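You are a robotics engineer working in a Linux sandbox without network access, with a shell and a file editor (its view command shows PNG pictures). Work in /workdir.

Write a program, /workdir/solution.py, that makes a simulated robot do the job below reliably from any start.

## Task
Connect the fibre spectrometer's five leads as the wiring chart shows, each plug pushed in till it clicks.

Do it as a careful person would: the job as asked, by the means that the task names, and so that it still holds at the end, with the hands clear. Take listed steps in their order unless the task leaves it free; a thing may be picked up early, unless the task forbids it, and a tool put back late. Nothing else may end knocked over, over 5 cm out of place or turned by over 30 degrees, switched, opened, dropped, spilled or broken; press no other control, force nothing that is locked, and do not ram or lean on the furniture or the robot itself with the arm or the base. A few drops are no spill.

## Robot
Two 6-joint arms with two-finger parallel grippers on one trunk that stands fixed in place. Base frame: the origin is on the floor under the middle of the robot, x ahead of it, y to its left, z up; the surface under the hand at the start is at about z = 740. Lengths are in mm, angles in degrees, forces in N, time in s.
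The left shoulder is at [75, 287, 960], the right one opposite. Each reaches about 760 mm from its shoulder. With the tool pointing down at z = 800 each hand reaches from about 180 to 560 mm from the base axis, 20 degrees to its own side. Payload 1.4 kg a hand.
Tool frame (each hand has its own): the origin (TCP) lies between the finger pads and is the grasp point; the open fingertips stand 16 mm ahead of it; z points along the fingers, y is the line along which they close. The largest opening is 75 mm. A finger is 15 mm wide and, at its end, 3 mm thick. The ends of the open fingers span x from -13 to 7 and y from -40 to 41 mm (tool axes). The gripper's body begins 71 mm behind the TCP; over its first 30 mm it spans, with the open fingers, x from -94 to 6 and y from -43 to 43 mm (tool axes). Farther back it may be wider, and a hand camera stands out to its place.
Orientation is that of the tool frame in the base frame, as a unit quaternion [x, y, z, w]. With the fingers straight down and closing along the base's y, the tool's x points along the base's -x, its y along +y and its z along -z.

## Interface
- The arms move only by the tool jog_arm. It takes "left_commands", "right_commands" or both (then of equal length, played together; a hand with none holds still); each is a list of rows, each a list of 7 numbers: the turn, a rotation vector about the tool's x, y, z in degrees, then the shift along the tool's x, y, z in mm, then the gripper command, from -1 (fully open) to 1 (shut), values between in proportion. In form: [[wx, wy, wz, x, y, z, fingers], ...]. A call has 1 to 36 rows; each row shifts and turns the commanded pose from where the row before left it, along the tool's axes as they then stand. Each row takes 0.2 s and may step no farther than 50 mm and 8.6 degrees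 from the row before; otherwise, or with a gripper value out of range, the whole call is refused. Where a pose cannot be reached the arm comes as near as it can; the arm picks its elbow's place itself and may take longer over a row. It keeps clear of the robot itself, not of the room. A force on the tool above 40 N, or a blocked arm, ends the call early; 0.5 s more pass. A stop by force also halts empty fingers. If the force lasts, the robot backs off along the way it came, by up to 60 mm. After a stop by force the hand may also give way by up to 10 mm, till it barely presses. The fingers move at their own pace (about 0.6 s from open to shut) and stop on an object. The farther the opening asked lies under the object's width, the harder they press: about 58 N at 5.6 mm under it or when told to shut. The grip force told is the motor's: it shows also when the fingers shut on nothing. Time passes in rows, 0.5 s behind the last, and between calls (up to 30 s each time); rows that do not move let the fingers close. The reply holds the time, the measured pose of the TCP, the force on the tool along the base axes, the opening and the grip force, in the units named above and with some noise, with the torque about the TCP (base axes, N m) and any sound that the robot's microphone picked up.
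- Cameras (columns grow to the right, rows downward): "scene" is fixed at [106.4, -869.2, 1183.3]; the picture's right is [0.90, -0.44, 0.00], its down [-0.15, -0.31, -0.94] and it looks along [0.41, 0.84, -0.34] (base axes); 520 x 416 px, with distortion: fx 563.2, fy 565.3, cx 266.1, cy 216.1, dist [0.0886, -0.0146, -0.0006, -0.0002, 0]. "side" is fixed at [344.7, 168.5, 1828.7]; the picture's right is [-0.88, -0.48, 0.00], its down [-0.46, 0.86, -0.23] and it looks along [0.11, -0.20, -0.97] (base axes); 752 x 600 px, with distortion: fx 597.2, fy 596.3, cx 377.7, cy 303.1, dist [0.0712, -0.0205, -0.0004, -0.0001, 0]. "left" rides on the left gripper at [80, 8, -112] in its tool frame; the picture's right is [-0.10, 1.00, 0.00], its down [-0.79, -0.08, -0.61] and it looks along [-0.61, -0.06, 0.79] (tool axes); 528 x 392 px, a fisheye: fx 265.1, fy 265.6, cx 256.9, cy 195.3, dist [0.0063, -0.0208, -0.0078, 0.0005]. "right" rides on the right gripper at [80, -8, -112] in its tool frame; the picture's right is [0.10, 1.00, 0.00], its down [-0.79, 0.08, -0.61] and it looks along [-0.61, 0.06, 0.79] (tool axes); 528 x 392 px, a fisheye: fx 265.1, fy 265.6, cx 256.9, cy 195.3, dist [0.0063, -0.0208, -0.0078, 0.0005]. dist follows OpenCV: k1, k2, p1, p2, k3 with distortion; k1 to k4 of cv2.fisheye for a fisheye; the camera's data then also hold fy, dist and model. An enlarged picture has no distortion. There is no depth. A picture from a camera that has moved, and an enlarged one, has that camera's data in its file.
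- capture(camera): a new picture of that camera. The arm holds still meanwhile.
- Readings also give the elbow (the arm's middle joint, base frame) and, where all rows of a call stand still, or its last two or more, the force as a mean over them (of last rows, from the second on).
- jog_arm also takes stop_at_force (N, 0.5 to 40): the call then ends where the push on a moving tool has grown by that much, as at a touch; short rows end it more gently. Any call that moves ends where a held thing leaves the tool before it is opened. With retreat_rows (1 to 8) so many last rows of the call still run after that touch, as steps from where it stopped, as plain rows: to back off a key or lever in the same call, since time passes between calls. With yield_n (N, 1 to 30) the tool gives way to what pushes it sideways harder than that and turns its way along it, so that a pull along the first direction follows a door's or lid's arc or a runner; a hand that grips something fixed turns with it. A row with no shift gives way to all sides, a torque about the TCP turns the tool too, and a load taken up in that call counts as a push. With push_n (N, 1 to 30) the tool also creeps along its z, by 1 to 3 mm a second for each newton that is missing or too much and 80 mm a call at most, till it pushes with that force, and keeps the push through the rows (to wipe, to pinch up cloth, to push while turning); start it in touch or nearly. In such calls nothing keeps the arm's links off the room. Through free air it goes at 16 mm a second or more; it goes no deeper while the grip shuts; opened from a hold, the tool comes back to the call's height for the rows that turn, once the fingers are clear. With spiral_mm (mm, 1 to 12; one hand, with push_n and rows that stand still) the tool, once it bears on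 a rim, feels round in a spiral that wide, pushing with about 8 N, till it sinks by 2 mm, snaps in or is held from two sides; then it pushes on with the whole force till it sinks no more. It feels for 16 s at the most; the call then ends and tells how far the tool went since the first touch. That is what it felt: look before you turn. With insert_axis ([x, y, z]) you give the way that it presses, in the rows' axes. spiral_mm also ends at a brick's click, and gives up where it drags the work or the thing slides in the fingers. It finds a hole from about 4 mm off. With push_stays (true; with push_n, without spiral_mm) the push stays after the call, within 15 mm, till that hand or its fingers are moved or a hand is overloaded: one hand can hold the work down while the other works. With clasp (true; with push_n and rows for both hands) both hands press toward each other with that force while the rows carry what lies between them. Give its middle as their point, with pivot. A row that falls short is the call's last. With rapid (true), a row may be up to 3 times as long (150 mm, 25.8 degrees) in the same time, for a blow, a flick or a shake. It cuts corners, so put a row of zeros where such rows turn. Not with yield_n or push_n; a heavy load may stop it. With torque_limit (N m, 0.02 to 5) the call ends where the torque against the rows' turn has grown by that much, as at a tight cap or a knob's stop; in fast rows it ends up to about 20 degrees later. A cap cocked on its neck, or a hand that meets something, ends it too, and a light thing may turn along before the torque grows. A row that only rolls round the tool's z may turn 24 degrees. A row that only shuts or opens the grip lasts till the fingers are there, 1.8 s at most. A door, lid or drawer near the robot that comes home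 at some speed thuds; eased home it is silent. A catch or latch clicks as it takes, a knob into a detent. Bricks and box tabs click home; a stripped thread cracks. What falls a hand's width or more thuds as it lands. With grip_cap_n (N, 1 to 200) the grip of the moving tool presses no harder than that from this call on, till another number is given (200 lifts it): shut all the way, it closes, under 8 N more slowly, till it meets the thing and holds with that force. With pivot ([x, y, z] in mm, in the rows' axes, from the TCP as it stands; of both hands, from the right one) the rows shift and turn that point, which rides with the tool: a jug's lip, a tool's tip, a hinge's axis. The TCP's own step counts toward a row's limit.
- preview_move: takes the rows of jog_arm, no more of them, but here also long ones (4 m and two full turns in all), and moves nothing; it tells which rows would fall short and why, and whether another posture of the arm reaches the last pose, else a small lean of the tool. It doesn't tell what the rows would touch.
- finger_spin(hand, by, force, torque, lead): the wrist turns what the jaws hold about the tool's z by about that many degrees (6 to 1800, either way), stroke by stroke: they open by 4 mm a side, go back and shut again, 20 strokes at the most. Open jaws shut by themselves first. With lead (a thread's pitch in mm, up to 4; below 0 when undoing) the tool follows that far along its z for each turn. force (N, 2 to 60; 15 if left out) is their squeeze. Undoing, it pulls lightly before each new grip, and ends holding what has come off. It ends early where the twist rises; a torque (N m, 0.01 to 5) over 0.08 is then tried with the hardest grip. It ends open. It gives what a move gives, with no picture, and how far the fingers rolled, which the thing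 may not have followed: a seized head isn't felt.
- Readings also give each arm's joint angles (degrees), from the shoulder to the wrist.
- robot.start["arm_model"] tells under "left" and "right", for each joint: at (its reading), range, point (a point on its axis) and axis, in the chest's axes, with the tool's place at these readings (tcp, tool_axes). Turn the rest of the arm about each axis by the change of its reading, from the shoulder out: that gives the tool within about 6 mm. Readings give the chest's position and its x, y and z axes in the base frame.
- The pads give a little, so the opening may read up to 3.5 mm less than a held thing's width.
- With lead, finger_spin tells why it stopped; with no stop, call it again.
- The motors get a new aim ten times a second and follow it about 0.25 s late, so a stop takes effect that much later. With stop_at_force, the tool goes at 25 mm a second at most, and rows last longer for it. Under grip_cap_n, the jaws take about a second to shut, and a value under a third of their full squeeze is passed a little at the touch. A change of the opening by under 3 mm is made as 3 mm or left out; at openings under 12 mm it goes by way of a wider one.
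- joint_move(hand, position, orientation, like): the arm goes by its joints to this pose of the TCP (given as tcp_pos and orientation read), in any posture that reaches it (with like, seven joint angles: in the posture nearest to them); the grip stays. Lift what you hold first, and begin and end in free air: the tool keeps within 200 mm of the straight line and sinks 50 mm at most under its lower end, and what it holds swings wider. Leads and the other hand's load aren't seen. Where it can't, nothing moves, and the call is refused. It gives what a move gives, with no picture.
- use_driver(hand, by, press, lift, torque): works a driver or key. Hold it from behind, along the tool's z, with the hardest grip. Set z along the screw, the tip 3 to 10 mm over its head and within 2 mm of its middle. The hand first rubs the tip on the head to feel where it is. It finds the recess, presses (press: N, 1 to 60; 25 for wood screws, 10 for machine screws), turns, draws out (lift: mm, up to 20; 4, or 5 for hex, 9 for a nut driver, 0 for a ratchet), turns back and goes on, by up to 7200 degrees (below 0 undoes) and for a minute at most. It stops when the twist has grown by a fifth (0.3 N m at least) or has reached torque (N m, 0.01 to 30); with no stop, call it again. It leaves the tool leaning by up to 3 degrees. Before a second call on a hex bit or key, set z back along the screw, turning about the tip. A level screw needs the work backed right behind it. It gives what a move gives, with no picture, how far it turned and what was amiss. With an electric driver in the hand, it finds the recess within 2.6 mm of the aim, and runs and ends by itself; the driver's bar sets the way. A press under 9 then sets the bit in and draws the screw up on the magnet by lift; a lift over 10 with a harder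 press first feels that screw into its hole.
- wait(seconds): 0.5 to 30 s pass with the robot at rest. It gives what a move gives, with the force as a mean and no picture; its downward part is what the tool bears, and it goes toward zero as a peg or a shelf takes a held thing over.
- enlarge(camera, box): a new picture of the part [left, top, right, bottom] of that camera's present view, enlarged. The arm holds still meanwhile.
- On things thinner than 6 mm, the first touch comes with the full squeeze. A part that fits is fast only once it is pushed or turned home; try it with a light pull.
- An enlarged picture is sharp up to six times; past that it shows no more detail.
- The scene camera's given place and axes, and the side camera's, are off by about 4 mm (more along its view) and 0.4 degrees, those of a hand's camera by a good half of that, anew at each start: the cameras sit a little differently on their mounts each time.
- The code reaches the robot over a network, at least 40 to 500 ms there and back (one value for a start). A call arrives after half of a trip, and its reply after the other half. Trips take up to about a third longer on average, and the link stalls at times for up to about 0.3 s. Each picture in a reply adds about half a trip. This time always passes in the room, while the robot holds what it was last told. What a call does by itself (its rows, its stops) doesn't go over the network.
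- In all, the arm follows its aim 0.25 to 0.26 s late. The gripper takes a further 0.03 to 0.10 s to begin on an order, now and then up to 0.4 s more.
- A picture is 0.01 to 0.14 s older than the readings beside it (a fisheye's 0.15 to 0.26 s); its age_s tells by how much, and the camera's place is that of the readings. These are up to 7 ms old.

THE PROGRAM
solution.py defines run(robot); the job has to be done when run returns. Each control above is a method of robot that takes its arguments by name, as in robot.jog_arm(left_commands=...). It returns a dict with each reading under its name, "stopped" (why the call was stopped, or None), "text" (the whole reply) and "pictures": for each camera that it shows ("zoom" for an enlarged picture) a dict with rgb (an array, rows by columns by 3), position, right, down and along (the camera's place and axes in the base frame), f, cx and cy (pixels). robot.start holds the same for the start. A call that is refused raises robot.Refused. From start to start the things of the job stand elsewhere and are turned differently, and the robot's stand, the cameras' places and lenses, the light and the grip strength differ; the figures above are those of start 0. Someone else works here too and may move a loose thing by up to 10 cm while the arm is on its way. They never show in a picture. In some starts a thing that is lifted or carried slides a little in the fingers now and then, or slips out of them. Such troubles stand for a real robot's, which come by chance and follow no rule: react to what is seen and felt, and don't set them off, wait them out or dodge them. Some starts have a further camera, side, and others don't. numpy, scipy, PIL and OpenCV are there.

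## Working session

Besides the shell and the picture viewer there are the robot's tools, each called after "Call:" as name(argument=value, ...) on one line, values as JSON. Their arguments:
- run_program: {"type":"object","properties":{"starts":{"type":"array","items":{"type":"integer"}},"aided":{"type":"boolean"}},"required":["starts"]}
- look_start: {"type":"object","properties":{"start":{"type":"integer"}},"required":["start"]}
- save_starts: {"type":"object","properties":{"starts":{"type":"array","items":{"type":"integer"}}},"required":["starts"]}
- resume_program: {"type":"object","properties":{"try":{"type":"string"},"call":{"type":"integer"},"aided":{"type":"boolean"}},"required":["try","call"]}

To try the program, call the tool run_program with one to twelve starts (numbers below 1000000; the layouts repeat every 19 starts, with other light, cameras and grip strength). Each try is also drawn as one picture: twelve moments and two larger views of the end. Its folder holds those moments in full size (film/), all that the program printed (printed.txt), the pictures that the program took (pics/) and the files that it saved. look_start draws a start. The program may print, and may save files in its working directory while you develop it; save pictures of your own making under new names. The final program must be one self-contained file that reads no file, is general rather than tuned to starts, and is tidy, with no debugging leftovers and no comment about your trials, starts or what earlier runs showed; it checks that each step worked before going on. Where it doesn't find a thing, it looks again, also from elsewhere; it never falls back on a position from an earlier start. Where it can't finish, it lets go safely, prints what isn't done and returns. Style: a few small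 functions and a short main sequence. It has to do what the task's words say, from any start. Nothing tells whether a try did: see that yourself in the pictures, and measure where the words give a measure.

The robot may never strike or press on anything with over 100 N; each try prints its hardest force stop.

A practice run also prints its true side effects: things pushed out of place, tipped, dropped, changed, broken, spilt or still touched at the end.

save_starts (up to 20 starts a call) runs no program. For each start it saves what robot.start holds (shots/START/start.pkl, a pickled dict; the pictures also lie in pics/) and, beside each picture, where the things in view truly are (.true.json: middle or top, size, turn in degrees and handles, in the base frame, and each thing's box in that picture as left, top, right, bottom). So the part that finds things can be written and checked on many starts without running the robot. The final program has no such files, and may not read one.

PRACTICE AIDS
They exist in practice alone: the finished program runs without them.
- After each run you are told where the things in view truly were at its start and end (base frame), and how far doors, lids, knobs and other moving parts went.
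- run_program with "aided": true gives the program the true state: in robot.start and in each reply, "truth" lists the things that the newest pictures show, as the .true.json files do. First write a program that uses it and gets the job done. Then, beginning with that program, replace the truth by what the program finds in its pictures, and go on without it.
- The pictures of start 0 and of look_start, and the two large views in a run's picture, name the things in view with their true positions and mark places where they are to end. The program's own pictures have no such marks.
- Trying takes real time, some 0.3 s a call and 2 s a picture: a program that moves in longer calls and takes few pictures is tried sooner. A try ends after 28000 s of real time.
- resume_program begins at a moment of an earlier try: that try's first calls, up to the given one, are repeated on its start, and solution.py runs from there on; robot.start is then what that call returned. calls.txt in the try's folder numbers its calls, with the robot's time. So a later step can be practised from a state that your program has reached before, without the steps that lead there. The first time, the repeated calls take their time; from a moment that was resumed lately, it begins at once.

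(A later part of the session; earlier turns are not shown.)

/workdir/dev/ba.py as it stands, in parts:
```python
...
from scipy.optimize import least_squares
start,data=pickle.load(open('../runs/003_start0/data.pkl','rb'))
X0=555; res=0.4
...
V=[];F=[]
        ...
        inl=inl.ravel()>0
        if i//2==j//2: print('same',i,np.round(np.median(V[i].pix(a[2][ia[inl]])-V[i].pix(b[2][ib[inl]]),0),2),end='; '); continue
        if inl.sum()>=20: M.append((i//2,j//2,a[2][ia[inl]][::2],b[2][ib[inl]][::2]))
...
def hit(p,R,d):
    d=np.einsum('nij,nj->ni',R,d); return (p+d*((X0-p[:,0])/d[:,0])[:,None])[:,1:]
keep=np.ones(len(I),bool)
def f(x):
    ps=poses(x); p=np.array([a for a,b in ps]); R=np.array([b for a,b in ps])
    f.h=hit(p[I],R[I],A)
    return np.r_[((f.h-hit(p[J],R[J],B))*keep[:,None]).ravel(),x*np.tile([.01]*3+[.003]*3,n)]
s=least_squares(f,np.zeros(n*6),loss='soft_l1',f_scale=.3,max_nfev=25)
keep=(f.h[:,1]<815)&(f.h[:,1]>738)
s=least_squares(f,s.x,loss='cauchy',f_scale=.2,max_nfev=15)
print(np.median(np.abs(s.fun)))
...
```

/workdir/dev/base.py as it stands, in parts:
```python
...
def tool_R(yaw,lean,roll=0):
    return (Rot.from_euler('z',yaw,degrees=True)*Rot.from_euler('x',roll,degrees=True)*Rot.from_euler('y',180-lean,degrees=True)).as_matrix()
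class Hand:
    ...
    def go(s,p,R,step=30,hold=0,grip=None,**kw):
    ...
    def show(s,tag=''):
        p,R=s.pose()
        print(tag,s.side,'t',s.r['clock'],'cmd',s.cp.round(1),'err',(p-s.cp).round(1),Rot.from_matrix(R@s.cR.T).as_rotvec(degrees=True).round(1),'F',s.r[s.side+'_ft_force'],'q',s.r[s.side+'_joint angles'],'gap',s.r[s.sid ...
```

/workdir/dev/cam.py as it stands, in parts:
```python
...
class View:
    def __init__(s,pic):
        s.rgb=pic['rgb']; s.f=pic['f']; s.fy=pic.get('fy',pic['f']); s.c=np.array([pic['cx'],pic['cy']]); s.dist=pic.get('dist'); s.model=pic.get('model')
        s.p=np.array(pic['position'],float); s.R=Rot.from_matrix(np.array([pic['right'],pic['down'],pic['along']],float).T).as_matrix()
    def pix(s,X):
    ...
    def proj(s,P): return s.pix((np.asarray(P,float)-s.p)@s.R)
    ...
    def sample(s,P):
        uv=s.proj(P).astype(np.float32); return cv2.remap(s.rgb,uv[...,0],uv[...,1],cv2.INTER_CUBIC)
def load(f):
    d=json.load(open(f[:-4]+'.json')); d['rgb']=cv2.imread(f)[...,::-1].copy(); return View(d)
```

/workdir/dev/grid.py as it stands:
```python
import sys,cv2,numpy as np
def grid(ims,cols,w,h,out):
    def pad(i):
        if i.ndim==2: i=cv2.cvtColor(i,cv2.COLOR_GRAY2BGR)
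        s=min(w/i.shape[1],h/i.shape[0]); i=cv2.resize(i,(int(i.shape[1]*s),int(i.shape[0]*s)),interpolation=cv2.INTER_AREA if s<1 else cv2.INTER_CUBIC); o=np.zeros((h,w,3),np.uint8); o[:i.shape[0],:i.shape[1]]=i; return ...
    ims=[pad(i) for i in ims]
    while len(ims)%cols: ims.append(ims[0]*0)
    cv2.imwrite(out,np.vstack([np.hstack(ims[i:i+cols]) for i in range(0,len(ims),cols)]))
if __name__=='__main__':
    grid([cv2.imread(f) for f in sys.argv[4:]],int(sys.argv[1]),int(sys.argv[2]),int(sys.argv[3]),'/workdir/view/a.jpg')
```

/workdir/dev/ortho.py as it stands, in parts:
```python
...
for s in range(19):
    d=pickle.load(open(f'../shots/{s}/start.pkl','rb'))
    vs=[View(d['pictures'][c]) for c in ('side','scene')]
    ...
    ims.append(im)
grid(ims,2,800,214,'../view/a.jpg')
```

```bash
cd /workdir/dev && python3 - <<'E'
s=open('ba.py').read()
s=s.replace("return np.r_[((f.h-hit(p[J],R[J],B))*keep[:,None]).ravel(),","d=np.c_[f.h[:,0]*0+X0,f.h]-p[J]; d/=np.linalg.norm(d,axis=1)[:,None]; d=np.einsum('nji,nj->ni',R[J],d)\n    return np.r_[(250*(d-B)[:,:2]*keep[:,None]).ravel(),")
s=s.replace("s=least_squares(f,np.zeros(n*6),loss='soft_l1',f_scale=.3,max_nfev=25)","""def gn(x,c,it):
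    for _ in range(it):
        r=f(x); Jm=np.array([(f(x+e*1e-3)-r)/1e-3 for e in np.eye(len(x))]).T
        w=1/(1+(r/c)**2); w[-len(x):]=1
        x=x-np.linalg.solve(Jm.T@(Jm*w[:,None]),Jm.T@(w*r))
    return x
x=gn(np.zeros(n*6),5,4);x=gn(x,1,4);f(x)""")
s=s.replace("s=least_squares(f,s.x,loss='cauchy',f_scale=.2,max_nfev=15)","x=gn(x,.25,8)").replace("s.fun","f(x)").replace("s.x","x")
s=s.replace("if i//2==j//2: print('same',i,np.round(np.median(V[i].pix(a[2][ia[inl]])-V[i].pix(b[2][ib[inl]]),0),2),end='; '); continue","if i//2==j//2: continue")
open('ba.py','w').write(s)
s=open('cam.py').read()
s=s.replace("        s.p=np.array(pic['position']","        if s.model=='fisheye': s.c=s.c-.5\n        s.p=np.array(pic['position']")
open('cam.py','w').write(s)
E
time python3 ba.py
```

```text
205
0.06584279559707085
right [ 429. -299.  902.] n 740 dcam [-1.8  2.1  0.7] dtcp [-0.3  4.   5.5] w [-2.1 -2.3  1.6] wtool [ 0.8 -2.3 -2.5]
right [ 430. -148.  901.] n 738 dcam [-2.2  1.2 -1.3] dtcp [-0.8  4.6  3.5] w [-1.2 -2.2  1.9] wtool [-0.1 -2.2 -2.2]
right [430.   1. 900.] n 507 dcam [-4.9  3.  -4.1] dtcp [-3.5  6.2  0.5] w [-0.9 -2.1  1.7] wtool [-0.2 -2.1 -1.9]
right [490.  -1. 809.] n 386 dcam [-4.6  1.5 -3.2] dtcp [-3.1  4.4  1.5] w [-1.  -2.1  1.6] wtool [-0.1 -2.1 -1.9]
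right [ 489. -100.  809.] n 618 dcam [-2.9  0.5 -1.7] dtcp [-1.4  3.   3. ] w [-1.3 -2.1  1.5] wtool [ 0.2 -2.1 -2. ]
right [ 490. -200.  810.] n 914 dcam [-2.3  0.9  0. ] dtcp [-0.8  3.   4.7] w [-1.6 -2.2  1.5] wtool [ 0.5 -2.2 -2.1]
right [ 489. -299.  810.] n 648 dcam [-2.2  0.8  1.3] dtcp [-0.8  2.4  5.9] w [-2.1 -2.1  1.4] wtool [ 0.9 -2.1 -2.4]
right [ 490. -299.  811.] n 678 dcam [-1.2  1.2  2.2] dtcp [-0.7  2.6  5.4] w [-2.2 -2.8  1.6] wtool [ 1.7 -1.6 -3.1]
right [ 490. -300.  811.] n 617 dcam [-2.9  0.6  0.9] dtcp [-0.4  2.5  5.7] w [-1.8 -1.6  1.5] wtool [-0.1 -2.2 -1.8]
right [ 422. -201.  811.] n 657 dcam [-2.1  1.7 -1.1] dtcp [0.7 3.9 3.3] w [-1.2 -2.3  1.9] wtool [ 0.5 -2.3 -2.2]
right [ 420. -200.  810.] n 960 dcam [-0.4 -0.2  3.1] dtcp [-0.2  2.4  7.3] w [-1.7 -1.9  1.2] wtool [ 0.1 -1.9 -2. ]
right [ 519. -200.  902.] n 344 dcam [-3.9  2.6 -2.6] dtcp [-1.3  4.8  1.5] w [-1.4 -2.1  2.1] wtool [ 0.6 -2.1 -2.4]
left [430. 300. 903.] n 220 dcam [ 0.3 -1.8 -0.3] dtcp [ 1.6 -3.9  4.2] w [ 0. -2. -1.] wtool [ 0.5 -2.   0.8]
left [430. 150. 900.] n 435 dcam [-0.2 -0.9 -0.1] dtcp [ 0.9 -3.6  4.1] w [-0.4 -1.8 -1. ] wtool [ 1.  -1.8  0.6]
left [429.   1. 903.] n 285 dcam [-1.7 -0.8 -0.4] dtcp [-0.8 -3.8  3. ] w [-0.6 -1.4 -1.1] wtool [ 1.1 -1.4  0.5]
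left [488.   1. 814.] n 225 dcam [-2.2 -0.   0. ] dtcp [-1.1 -3.   3.8] w [-0.5 -1.6 -1.2] wtool [ 1.1 -1.6  0.7]
left [489. 102. 811.] n 375 dcam [-0.7 -0.1  1. ] dtcp [ 0.3 -2.6  4.6] w [-0.4 -1.6 -1. ] wtool [ 0.9 -1.6  0.6]
left [489. 202. 806.] n 373 dcam [-0.3 -0.8  1.5] dtcp [ 0.8 -3.   5.3] w [-0.2 -1.7 -0.9] wtool [ 0.7 -1.7  0.6]
left [490. 300. 809.] n 203 dcam [-0.8 -1.9  0.5] dtcp [ 0.6 -3.9  5. ] w [ 0.1 -2.  -0.9] wtool [ 0.5 -2.   0.8]
left [490. 300. 811.] n 265 dcam [-2.  -1.   1.4] dtcp [ 0.  -3.1  5. ] w [-0.1 -1.7 -0.9] wtool [ 1.2 -1.5  0.3]
left [491. 300. 811.] n 164 dcam [ 0.6 -3.8  1.1] dtcp [ 1.2 -5.4  5. ] w [ 0.2 -2.1 -0.9] wtool [-0.4 -1.8  1.3]
left [421. 199. 811.] n 291 dcam [ 0.5 -2.  -0.6] dtcp [ 2.8 -4.6  3.4] w [-0.5 -1.9 -1. ] wtool [ 0.8 -1.9  0.7]
left [421. 200. 811.] n 484 dcam [ 0.6 -0.8  3.4] dtcp [ 0.7 -2.7  7.7] w [-0.1 -1.8 -0.8] wtool [ 0.7 -1.8  0.4]
left [519. 199. 900.] n 169 dcam [-1.7 -2.1 -1.9] dtcp [ 0.7 -4.5  2.1] w [-0.3 -2.  -1. ] wtool [ 0.7 -2.   0.8]
real	0m18.321s
user	0m21.545s
sys	0m0.483s
```

```bash
cd /workdir/dev && cat > mosaic.py <<'E'
from cam import *
import pickle
start,data=pickle.load(open('../runs/003_start0/data.pkl','rb'))
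ps=pickle.load(open('ba.pkl','rb'))
def view(i,k):
    v=View(data[i][2+k]); v.p,v.R=ps[i]; return v
res=.25
def pan(v,y0,y1,top=None):
    if top is None:
        Z,Y=np.meshgrid(np.arange(850,730,-res),np.arange(y0,y1,-res),indexing='ij'); P=np.stack([Z*0+555,Y,Z],-1); z0=850
    else:
        Z,Y=np.meshgrid(np.arange(665,545,-res),np.arange(y0,y1,-res),indexing='ij'); P=np.stack([Z,Y,Z*0+top],-1); z0=665
    im=np.median([w.sample(P) for w in v],0).astype(np.uint8)[...,::-1].copy()
    im=cv2.convertScaleAbs(im,alpha=1.4)
    for y in range(y0,y1,-10):
        u=int((y0-y)/res); cv2.line(im,(u,0),(u,6),(0,255,255))
        if y%20==0: cv2.putText(im,str(y),(u-12,18),0,.4,(0,255,255))
    for z in range(z0,z0-120,-10):
        u=int((z0-z)/res); cv2.line(im,(0,u),(6,u),(0,255,255)); cv2.putText(im,str(z),(8,u+4),0,.4,(0,255,255))
    return im
if __name__=='__main__':
  a=np.hstack([pan([view(12,1)],370,240),pan([view(13,1)],240,30),pan([view(2,1)],20,-110)])
  b=np.hstack([pan([view(10,1)],-110,-320),pan([view(0,1)],-320,-460),pan([view(6,0)],-340,-460)])
  cv2.imwrite('../view/a.jpg',np.vstack([a,b]))
E
python3 mosaic.py
```

```text
(no output)
```

View /workdir/view/a.jpg

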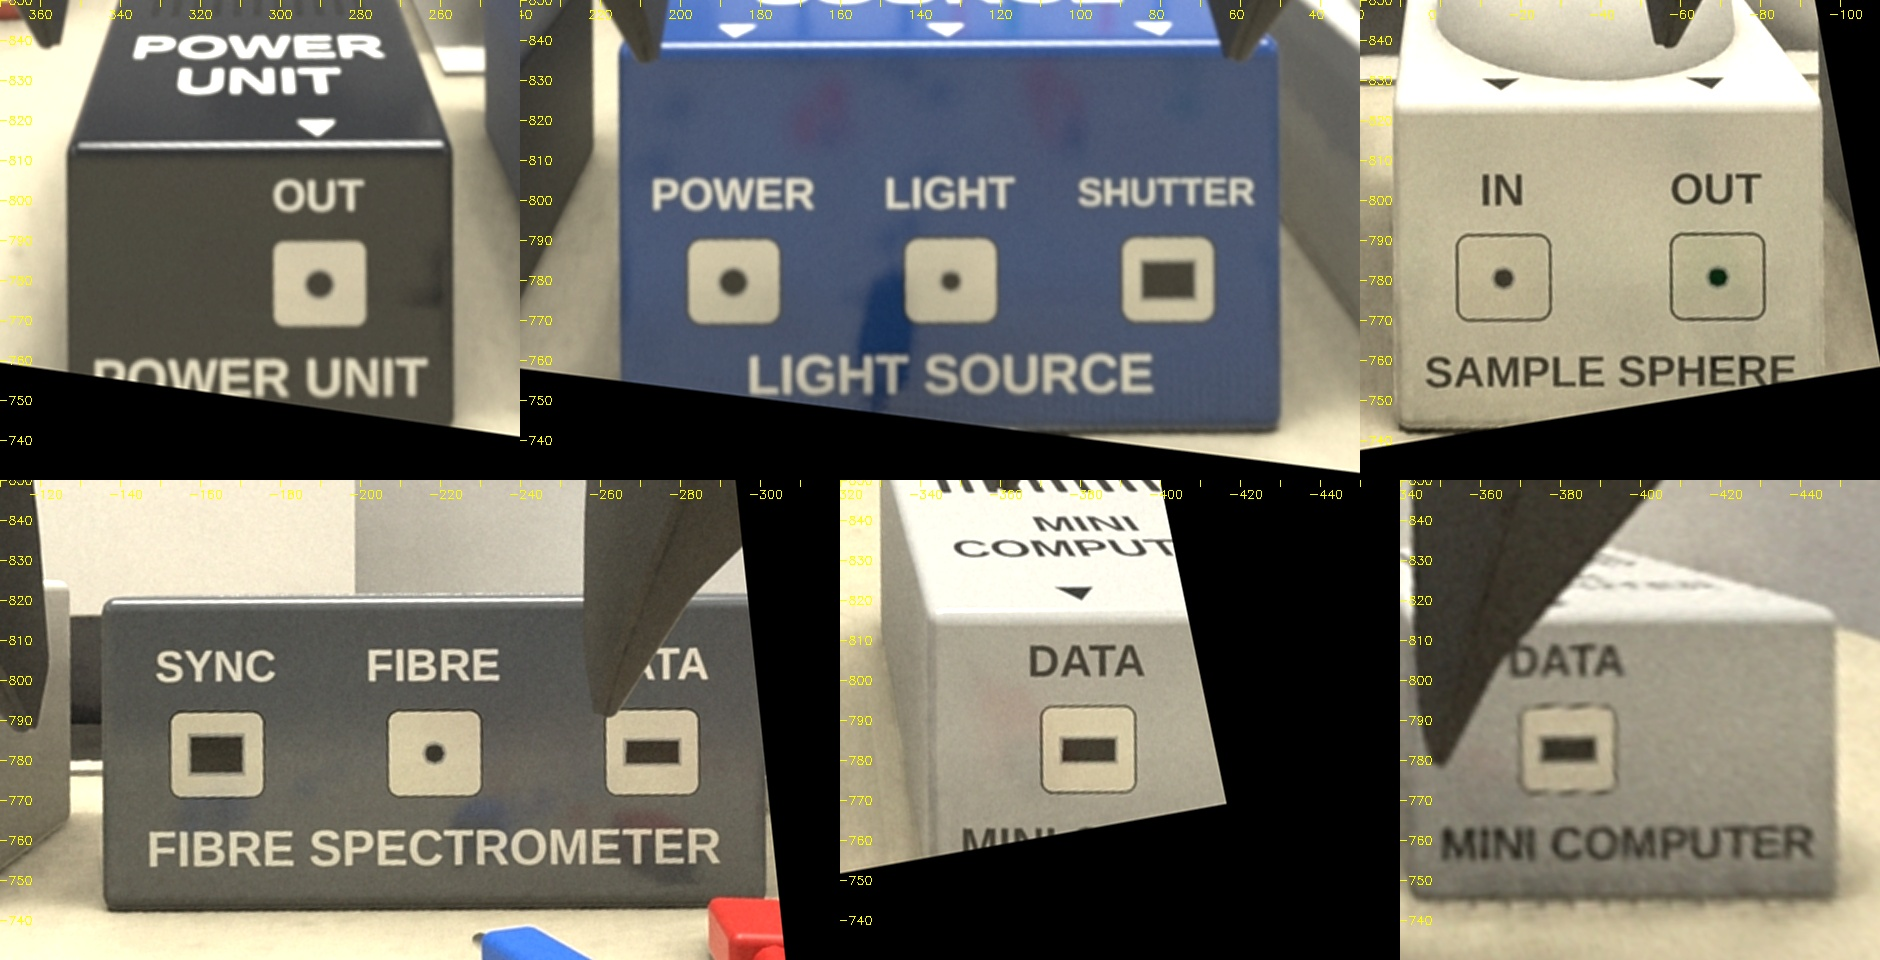

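```bash
cd /workdir && cat dev/base.py dev/cam.py > solution.py; cat >> solution.py <<'E'
def zoom(robot,cam,pic,P,half):
    u,v=View(pic).proj(P)
    return robot.enlarge(camera=cam,box=[int(u-half),int(v-half),int(u+half),int(v+half)])['pictures']['zoom']
def run(robot):
    data=[]
    T=[t for t in robot.start['truth'] if 'plug' in t['name']]
    H={s:Hand(robot,s) for s in ('left','right')}
    H['left'].go([330,400,950],tool_R(0,20))
    sc=robot.start['pictures']['scene']
    for side,k,off in (('right',9,(0,3,2)),('right',6,(0,3,2)),('left',4,(0,-3,3)),('left',0,(0,-3,4))):
        h=H[side]; t=T[k]; yaw=t['yaw']+90; R=tool_R(yaw,33); c=np.array(t['centre'])-off
        if k==4: H['right'].go([230,-500,1000],tool_R(0,20))
        g=c+[0,0,-3]-R[:,2]*16
        h.go(g+[0,0,60],R,grip=0); h.go(g+[0,0,25],R,hold=2); h.show()
        d=[robot.enlarge(camera=side,box=[207,100,307,200])['pictures']['zoom']]
        h.go(g,R,step=5,hold=2); h.show()
        d.append(zoom(robot,'scene',sc,c+[0,0,30],30))
        h.go(g,R,grip=1,hold=3); h.show()
        h.go(g+[-20,0,40],R,step=10,hold=2); h.show()
        print([(u['centre'],u['yaw'],u['tilt']) for u in h.r['truth'] if u['name']==t['name']])
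        d.append(zoom(robot,'scene',sc,c+[-20,0,70],30))
        d.append(robot.enlarge(camera=side,box=[217,130,297,210])['pictures']['zoom'])
        print(d[-1]['f'])
        h.go(g+[0,0,2],R,step=5); h.go(g+[0,0,2],R,grip=0,hold=3); h.show(); h.go(g+[-20,0,90],R)
        data.append(d)
    pickle.dump((robot.start,data),open('data.pkl','wb'))
    print(' '*3000)
E
```

```text
(no output)
```

Call:
run_program(starts=[0], aided=true)

```text
start 0: the program ran to its end; ended at 70 s after 50 calls; force stops 0; side effects: none; picture: runs/004_start0/film.png
truly, at the start (base frame, mm): power lead middle [400.0, 178.0, 743.0]; black plug middle [508.0, 245.0, 746.0], turned -81.0 degrees; black plug middle [524.0, 150.0, 746.0], turned -81.0 degrees; fibre lead middle [280.0, 120.0, 742.0]; orange plug middle [400.0, 169.0, 747.0], turned -89.0 degrees; orange plug middle [400.0, 73.0, 746.0], turned -89.0 degrees; shutter lead middle [383.0, -42.0, 743.0]; green plug middle [498.0, 15.0, 746.0], turned -85.0 degrees; green plug middle [506.0, -80.0, 746.0], turned -85.0 degrees; fibre lead middle [361.0, -239.0, 743.0]; blue plug middle [454.0, -148.0, 746.0], turned -67.0 degrees; blue plug middle [490.0, -236.0, 747.0], turned -69.0 degrees; data lead middle [384.0, -312.0, 743.0]; red plug middle [507.0, -286.0, 746.0], turned -97.0 degrees; red plug middle [492.0, -380.0, 746.0], turned -99.0 degrees
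truly, at the end (base frame, mm): power lead middle [399.0, 178.0, 743.0]; black plug middle [507.0, 246.0, 746.0], turned -81.0 degrees; black plug middle [524.0, 150.0, 746.0], turned -81.0 degrees; fibre lead middle [280.0, 120.0, 742.0]; orange plug middle [400.0, 169.0, 747.0], turned -89.0 degrees; orange plug middle [400.0, 73.0, 746.0], turned -89.0 degrees; shutter lead middle [383.0, -43.0, 743.0]; green plug middle [498.0, 15.0, 746.0], turned -86.0 degrees; green plug middle [506.0, -80.0, 746.0], turned -85.0 degrees; fibre lead middle [361.0, -239.0, 743.0]; blue plug middle [453.0, -148.0, 746.0], turned -66.0 degrees; blue plug middle [490.0, -236.0, 747.0], turned -69.0 degrees; data lead middle [383.0, -314.0, 743.0]; red plug middle [507.0, -286.0, 746.0], turned -97.0 degrees; red plug middle [488.0, -386.0, 746.0], turned -101.0 degrees; wiring chart middle [838.0, 18.0, 916.0], turned -89.0 degrees
```

```bash
cd /workdir && cut -c1-220 runs/004_start0/printed.txt | sed 's/q \[[^]]*\]//; s/  */ /g'; python3 dev/grid.py 4 480 450 runs/004_start0/pics/*zoom.png
```

```text
 right t 7.0 cmd [ 483.4 -381.6 779.4] err [0.4 0.6 2. ] [-0.1 0.4 -0.2] F [-1.8, -0.3, 0.5] gap 38.0 
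 right t 9.2 cmd [ 483.4 -381.6 754.4] err [0.4 0.5 0.9] [-0.1 0.4 -0.2] F [0.1, -0.5, -0.2] gap 38.0 
 right t 10.9 cmd [ 483.4 -381.6 754.4] err [1.1 0.4 0.5] [-0.1 -0.1 0. ] F [-1.3, -0.3, 1.1] gap 16.0 
 right t 12.9 cmd [ 463.4 -381.6 794.4] err [-0.1 -0.3 -0.5] [-0.1 0. -0.1] F [1.6, 0.0, -0.6] gap 15.6 
[([507.0, -286.0, 746.0], -97.0, 90), ([470.0, -384.0, 785.0], -98.0, 90)]
1702.4
 right t 17.3 cmd [ 483.4 -381.6 756.4] err [-1.1 -0.8 0.1] [-0.2 0.3 0.3] F [0.1, 0.0, 0.8] gap 37.6 
 right t 22.3 cmd [ 446. -154.4 779.4] err [-1.8 -0.6 0.5] [ 0.1 0.1 -0.1] F [0.1, 0.4, 0.3] gap 37.6 
 right t 24.4 cmd [ 446. -154.4 754.4] err [-0.5 -0.4 0.6] [ 0.1 0.1 -0.1] F [0.3, 0.3, 0.6] gap 37.6 
 right t 26.4 cmd [ 446. -154.4 754.4] err [-1. -0.3 0.1] [ 0. 0.2 -0. ] F [-0.4, 0.8, 0.4] gap 12.0 
 right t 28.4 cmd [ 426. -154.4 794.4] err [ 0.6 1. -0.9] [ 0. 0.1 -0. ] F [0.6, -0.9, -0.6] gap 12.0 
[([435.0, -148.0, 786.0], -65.0, 90), ([490.0, -236.0, 747.0], -69.0, 89)]
1702.4
 right t 32.9 cmd [ 446. -154.4 756.4] err [-0.9 0.7 -1. ] [ 0.1 -0.2 -0. ] F [0.8, 0.6, -0.7] gap 36.8 
 left t 42.9 cmd [489.3 17.2 778.4] err [-0.6 -0. 3. ] [-0.2 0.2 -0.4] F [-0.4, 0.8, -0.3] gap 38.0 
 left t 45.0 cmd [489.3 17.2 753.4] err [0.1 0.3 2.3] [-0.2 0.1 -0.3] F [-0.5, 0.7, -0.6] gap 38.0 
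 left t 46.8 cmd [489.3 17.2 753.4] err [-0.1 -0.6 1.9] [-0. -0. -0.1] F [-1.0, 1.4, 0.4] gap 16.0 
 left t 48.8 cmd [469.3 17.2 793.4] err [ 0.5 -0.9 -0.2] [ 0.1 -0. -0.2] F [1.1, 0.2, -0.3] gap 16.0 
[([479.0, 16.0, 784.0], -86.0, 90), ([506.0, -80.0, 746.0], -85.0, 90)]
1702.4
 left t 53.1 cmd [489.3 17.2 755.4] err [ 0.5 -0.2 1.8] [-0.1 -0.2 0.1] F [-1.4, -0.7, 0.0] gap 38.0 
 left t 58.2 cmd [499.4 246.6 777.4] err [ 0.6 -0. 1.5] [-0.1 0.1 -0.1] F [-0.7, -0.4, 0.5] gap 38.0 
 left t 60.3 cmd [499.4 246.6 752.4] err [0.8 0.3 1.3] [-0.1 0.1 0.1] F [0.4, 1.2, 1.0] gap 38.0 
 left t 62.1 cmd [499.4 246.6 752.4] err [0.7 0.2 1. ] [-0.1 0.1 0.1] F [0.5, -0.6, 1.0] gap 12.0 
 left t 64.1 cmd [479.4 246.6 792.4] err [ 1.6 -1.1 0.4] [-0.1 0. -0.1] F [1.0, 0.5, -0.5] gap 12.0 
[([489.0, 247.0, 786.0], -82.0, 90), ([524.0, 150.0, 746.0], -81.0, 90)]
1702.4
 left t 68.4 cmd [499.4 246.6 754.4] err [ 0. -0.2 1.4] [-0.2 0. 0.2] F [-0.1, -0.1, -0.5] gap 38.0 
 
```

View /workdir/view/a.jpg

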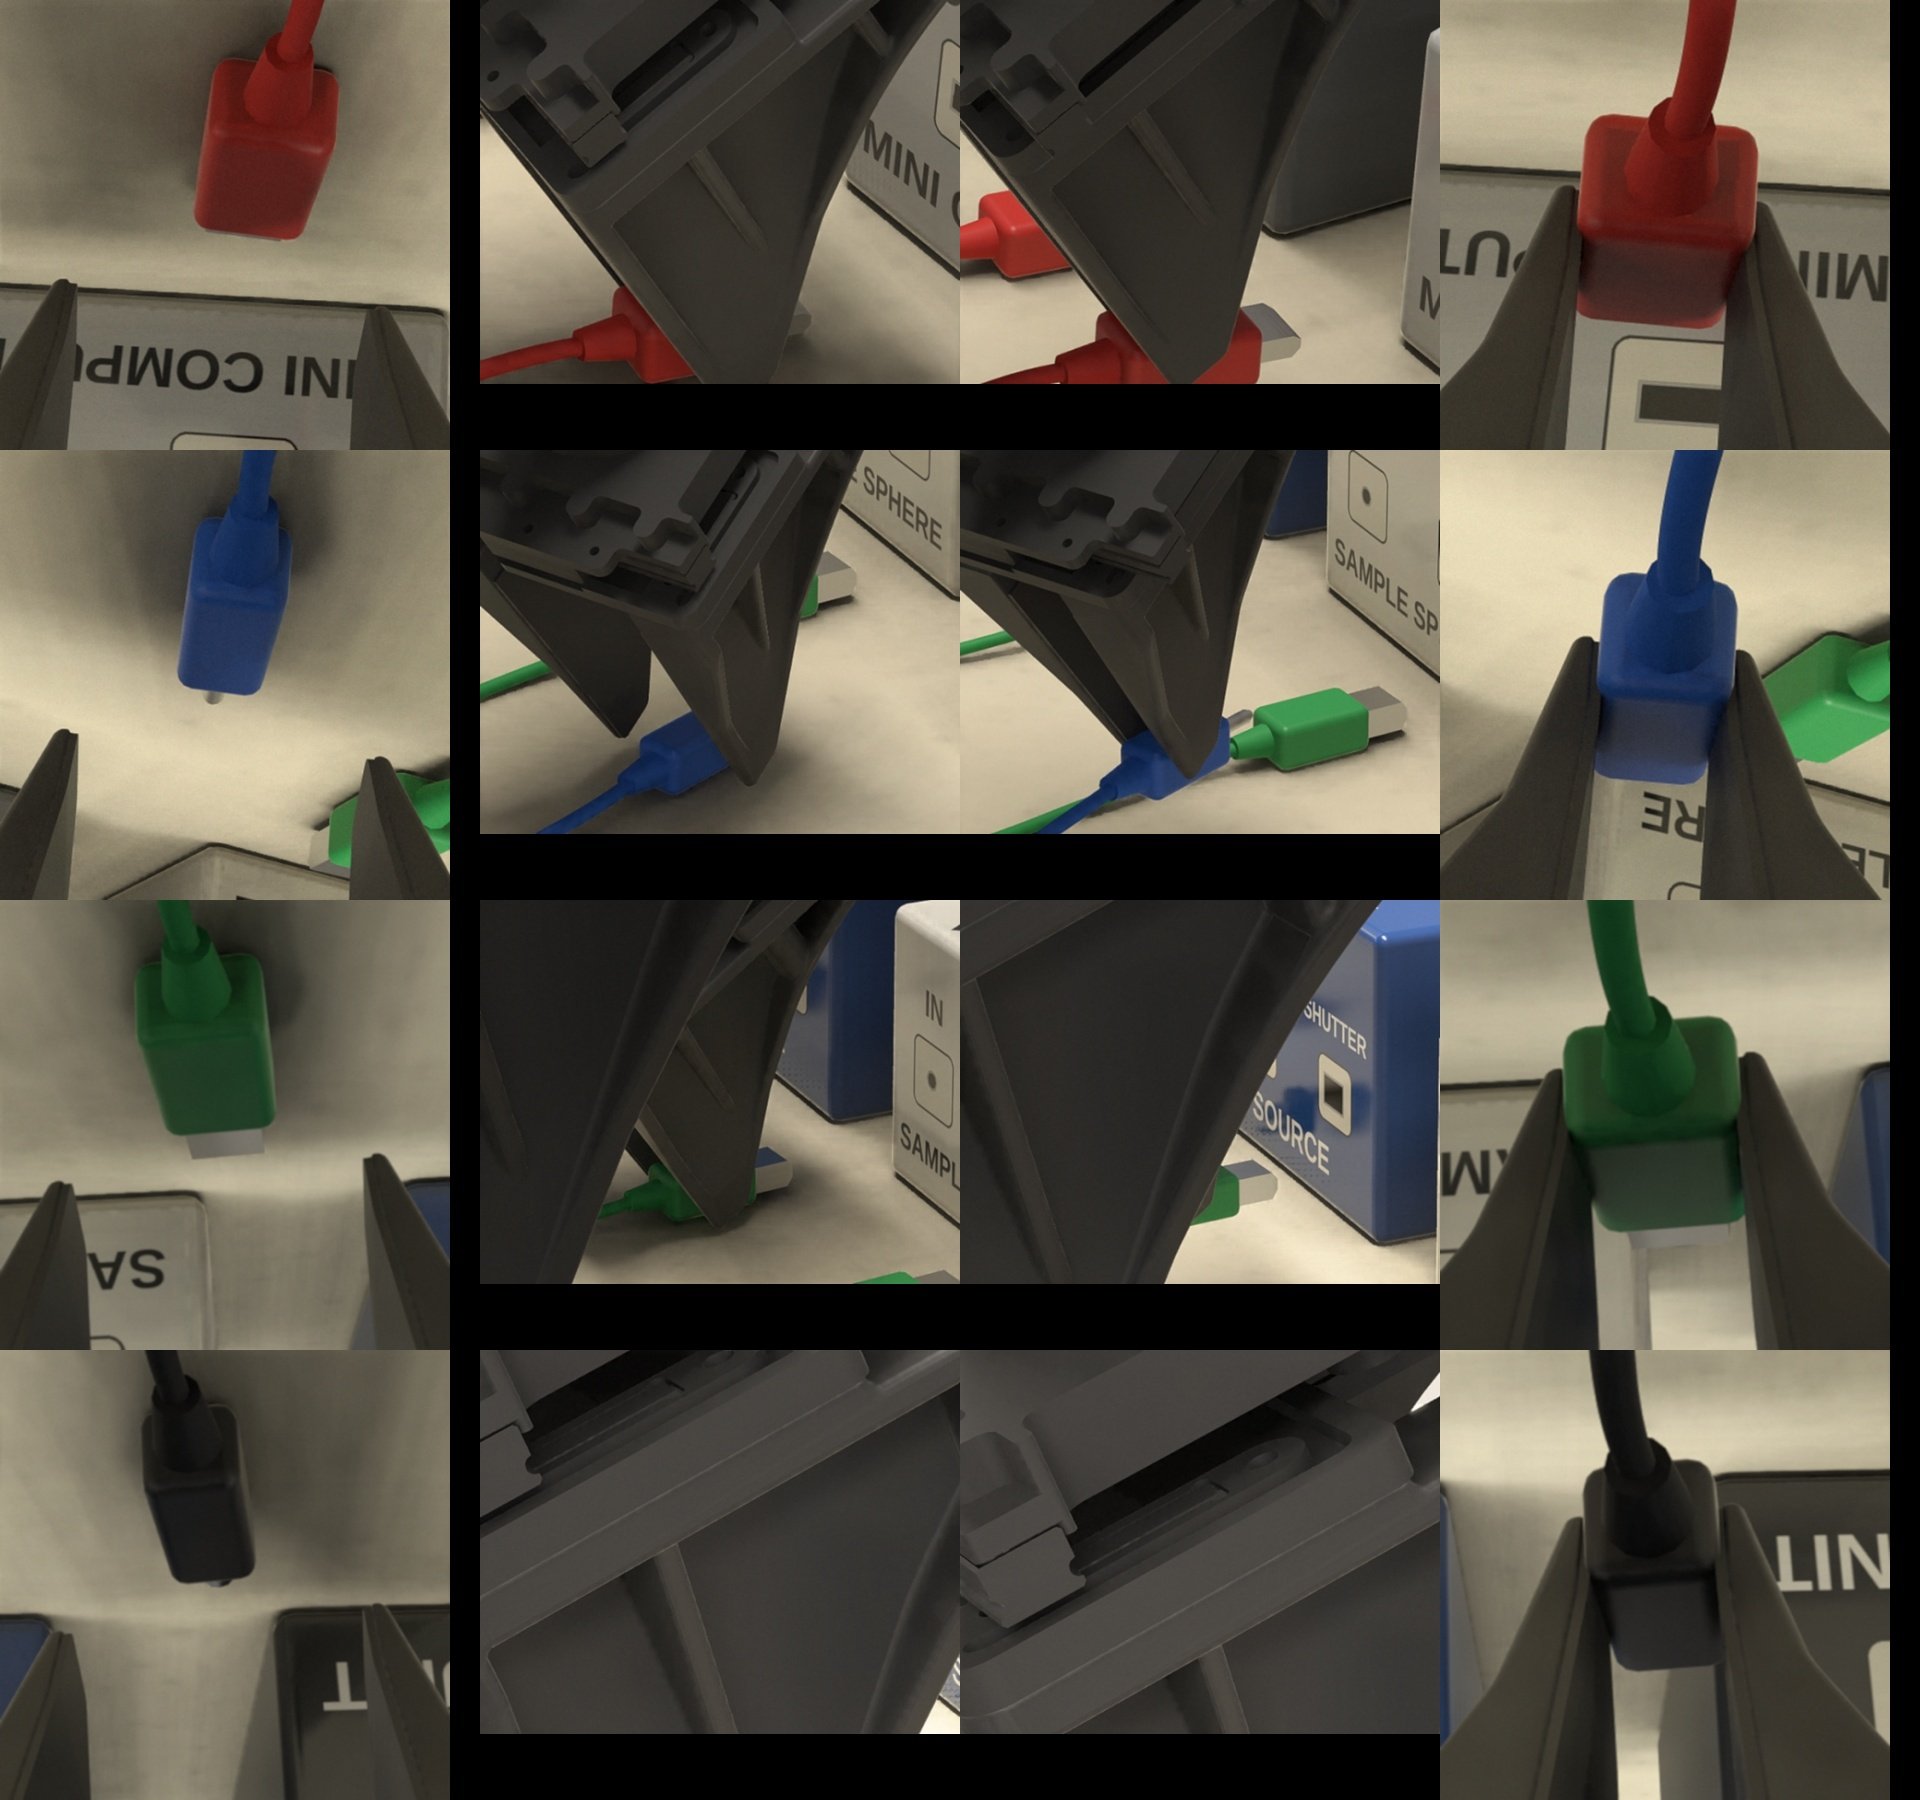

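```bash
cd /workdir/dev && cat > grip.py <<'E'
from cam import *
from grid import grid
import pickle
ims=[]
for s,cam,yy in ((2,'side',40),(2,'side',0)):
    d=pickle.load(open(f'../shots/{s}/start.pkl','rb')); v=View(d['pictures'][cam])
    p=np.array(d['right_tcp_pos']);R=Rot.from_quat(d['right_orientation']).as_matrix()
    res=.33
    Z,X=np.meshgrid(np.arange(-200,40,res),np.arange(130,-120,-res),indexing='ij')
    im=v.sample(p+np.stack([X,X*0-yy,Z],-1)@R.T)[...,::-1].copy(); im=cv2.convertScaleAbs(im,alpha=2)
    for x in range(120,-120,-20):
        u=int((130-x)/res); cv2.line(im,(u,0),(u,800),(0,160,160)); cv2.putText(im,str(x),(u-12,18),0,.4,(0,255,255))
    for z in range(-200,40,20):
        u=int((z+200)/res); cv2.line(im,(0,u),(800,u),(0,160,160)); cv2.putText(im,str(z),(8,u+4),0,.4,(0,255,255))
    ims.append(im)
cv2.imwrite('../view/a.jpg',np.hstack(ims))
E
python3 grip.py
```

```text
(no output)
```

View /workdir/view/a.jpg

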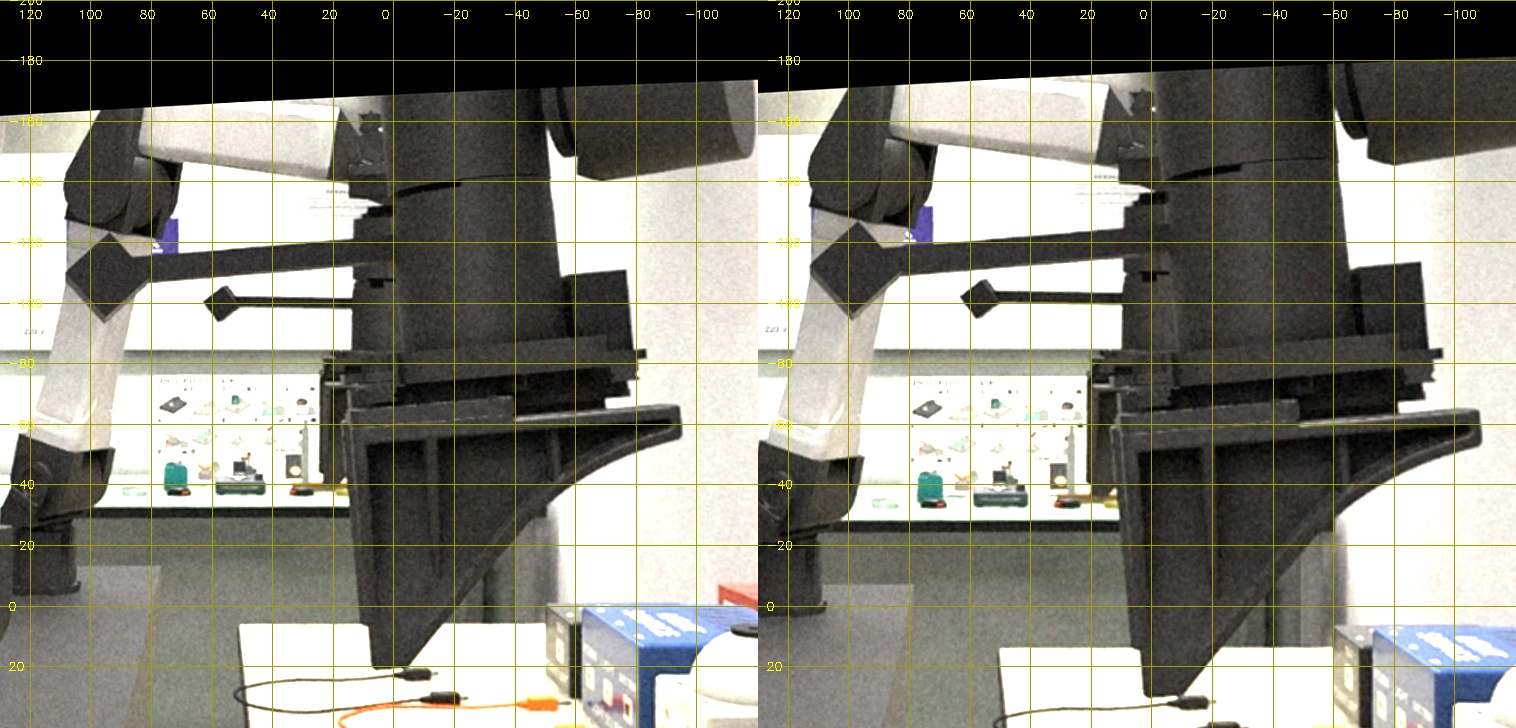

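```bash
cd /workdir/dev && cat > errfit.py <<'E'
from cam import *
import pickle
np.set_printoptions(suppress=True,linewidth=200,precision=2)
start,data=pickle.load(open('../runs/003_start0/data.pkl','rb'))
ps=pickle.load(open('ba.pkl','rb'))
def fk(m,q):
    R=np.eye(3);t=np.array(start['chest position']);A=[];P=[]
    for i in (0,1,3,4,5,6):
        a=np.array(m['axis'][i]);p=np.array(m['point'][i]); A.append(R@a);P.append(R@p+t)
        Ri=Rot.from_rotvec(a*np.radians(q[i]-m['at'][i])).as_matrix(); t=t+R@(p-Ri@p); R=R@Ri
    return R@m['tcp']+t,R@np.array(m['tool_axes']).T,np.array(A),np.array(P)
k=np.pi/180
for use in ('j','jg','jgc','jgcr'):
  J=[];Y=[]
  for i,(side,r,a,b) in enumerate(data):
    v=View(a); t,Rt,A,P=fk(start['arm_model'][side],r[side+'_joint angles'])
    if use=='j' and i%6==0: print('fk',t-r[side+'_tcp_pos'],(v.p-t)@Rt)
    Jj=np.vstack([np.cross(A,v.p-P).T*k,A.T])
    com=[(P[1]+P[2])/2,(P[2]+P[3])/2,P[3],(P[5]+t)/2]; ms=[1.5,1.,.8,.8]; first=[1,2,3,5]
    g=np.array([sum(m*np.cross(c-P[j],[0,0,-9.81e-3])@A[j] for c,m,f in zip(com,ms,first) if f>=j) for j in range(6)])
    Jc=np.vstack([Rt,np.zeros((3,3))]); Jr=np.vstack([np.cross(Rt.T,v.p-t).T*k,Rt])
    B=np.hstack([Jj,(Jj*g)[:,1:5]*('g' in use),Jc*('c' in use),Jr*('r' in use)])
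    G=np.block([[np.eye(3),np.cross(np.eye(3),v.p-[500,0,780]).T*k],[np.zeros((3,3)),np.eye(3)]]); S=np.r_[(v.p-[500,0,780])/300,0,0,0][:,None]
    J.append(np.hstack([G,S,B*(side=='right'),B*(side=='left')])); Y.append(np.r_[ps[i][0]-v.p,Rot.from_matrix(ps[i][1]@v.R.T).as_rotvec(degrees=True)])
  w=np.tile([1,1,1,3,3,3],len(J))/.3; J=np.vstack(J);Y=np.concatenate(Y)
  pr=1/np.r_[10,10,10,2,2,2,10,np.tile([2]*6+[1]*4+[3]*3+[2]*3,2)]
  x=np.linalg.lstsq(np.vstack([J*w[:,None],np.diag(pr)]),np.r_[Y*w,pr*0],rcond=None)[0]
  print(use,'rms',(Y-J@x).reshape(-1,6).std(0),'\n gauge',x[:7],'\n',x[7:].reshape(2,-1))
E
python3 errfit.py
```

```text
fk [-0.04 -0.39  0.12] [  79.58   -6.64 -112.16]
fk [ 0.3  -0.23  0.37] [  79.7    -6.48 -112.2 ]
fk [ 0.17 -0.18 -0.17] [  79.82    8.13 -111.96]
fk [0.44 0.07 0.63] [  80.24    7.98 -111.85]
j rms [0.58 0.68 0.41 0.12 0.11 0.1 ] 
 gauge [-6.45 -3.46 10.22 -0.22 -0.98 -0.48 -3.89] 
 [[ 0.75  1.39 -0.33 -2.17  0.67 -2.05 -0.   -0.   -0.    0.   -0.   -0.    0.    0.    0.    0.  ]
 [-0.44  0.62  0.28 -1.86 -0.31 -0.94 -0.    0.    0.   -0.   -0.   -0.   -0.    0.    0.    0.  ]]
jg rms [0.5  0.65 0.29 0.07 0.12 0.1 ] 
 gauge [-5.21 -3.79  9.11 -0.29 -1.01 -0.5  -3.61] 
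 [[ 0.81  0.99 -0.42 -2.17  0.72 -1.97  0.02  0.05  0.18  1.38 -0.    0.    0.    0.   -0.   -0.  ]
 [-0.37 -0.44  0.54 -1.96 -0.17 -0.88  0.08 -0.02  0.63  0.6  -0.   -0.   -0.    0.    0.    0.  ]]
jgc rms [0.41 0.55 0.29 0.07 0.11 0.09] 
 gauge [-5.25 -3.44 11.   -0.31 -1.03 -0.25 -3.3 ] 
 [[ 0.61  0.57 -0.15 -2.28  0.72 -1.93  0.04  0.02  0.57  1.43  1.8   1.63  2.19  0.    0.    0.  ]
 [-0.08 -0.23  0.55 -2.08 -0.12 -0.84  0.07 -0.01  0.61  0.84 -0.88  1.61  1.91  0.    0.    0.  ]]
jgcr rms [0.4  0.54 0.29 0.07 0.1  0.09] 
 gauge [-5.26 -3.62 10.98 -0.31 -1.03 -0.23 -3.31] 
 [[ 0.6   0.38  0.01 -2.52  0.62 -0.85  0.05  0.01  0.61  0.77  2.51  0.74  2.41  0.13  0.22 -1.1 ]
 [-0.08 -0.06  0.4  -1.86 -0.01 -0.69  0.06 -0.    0.57  1.4  -1.52  1.64  1.67  0.14 -0.18  0.13]]
```

```bash
cd /workdir/dev && cat > m2.py <<'E'
from mosaic import *
from grid import grid
# world: origin under LIGHT socket
k=1.0107; Rg=Rot.from_euler('x',np.degrees(np.arctan2(-3.5,672)),degrees=True).as_matrix()
def wview(i,j):
    v=view(i,j); v.p=Rg.T@(v.p-[555,132.4,779.9])*k+[0,0,40]; v.R=Rg.T@v.R; return v
def patch(v,o,a,b,h=16,res=.08):
    t=np.arange(-h,h+.001,res); P=np.array(o)+t[None,:,None]*np.array(a)+t[:,None,None]*np.array(b)
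    im=v.sample(P)[...,::-1].copy()
    for q in range(-15,16,5):
        u=int(round((q+h)/res))
        for q2 in range(-15,16,1): w=int(round((q2+h)/res)); im[u,w]=im[w,u]=(0,0,255)
    return im
if __name__=='__main__':
    ims=[patch(wview(i,1),[0,y,40],[0,-1,0],[0,0,-1]) for i,y in ((18,160),(4,-205),(16,-55),(6,-410))]
    ims+=[patch(wview(i,1),[10,y,z],[0,-1,0],[-1,0,0]) for i,y,z in ((12,160,75),(23,0,100),(11,-355,80),(1,-355,80))]
    grid(ims,4,401,401,'../view/a.png')
E
python3 m2.py
```

```text
(no output)
```

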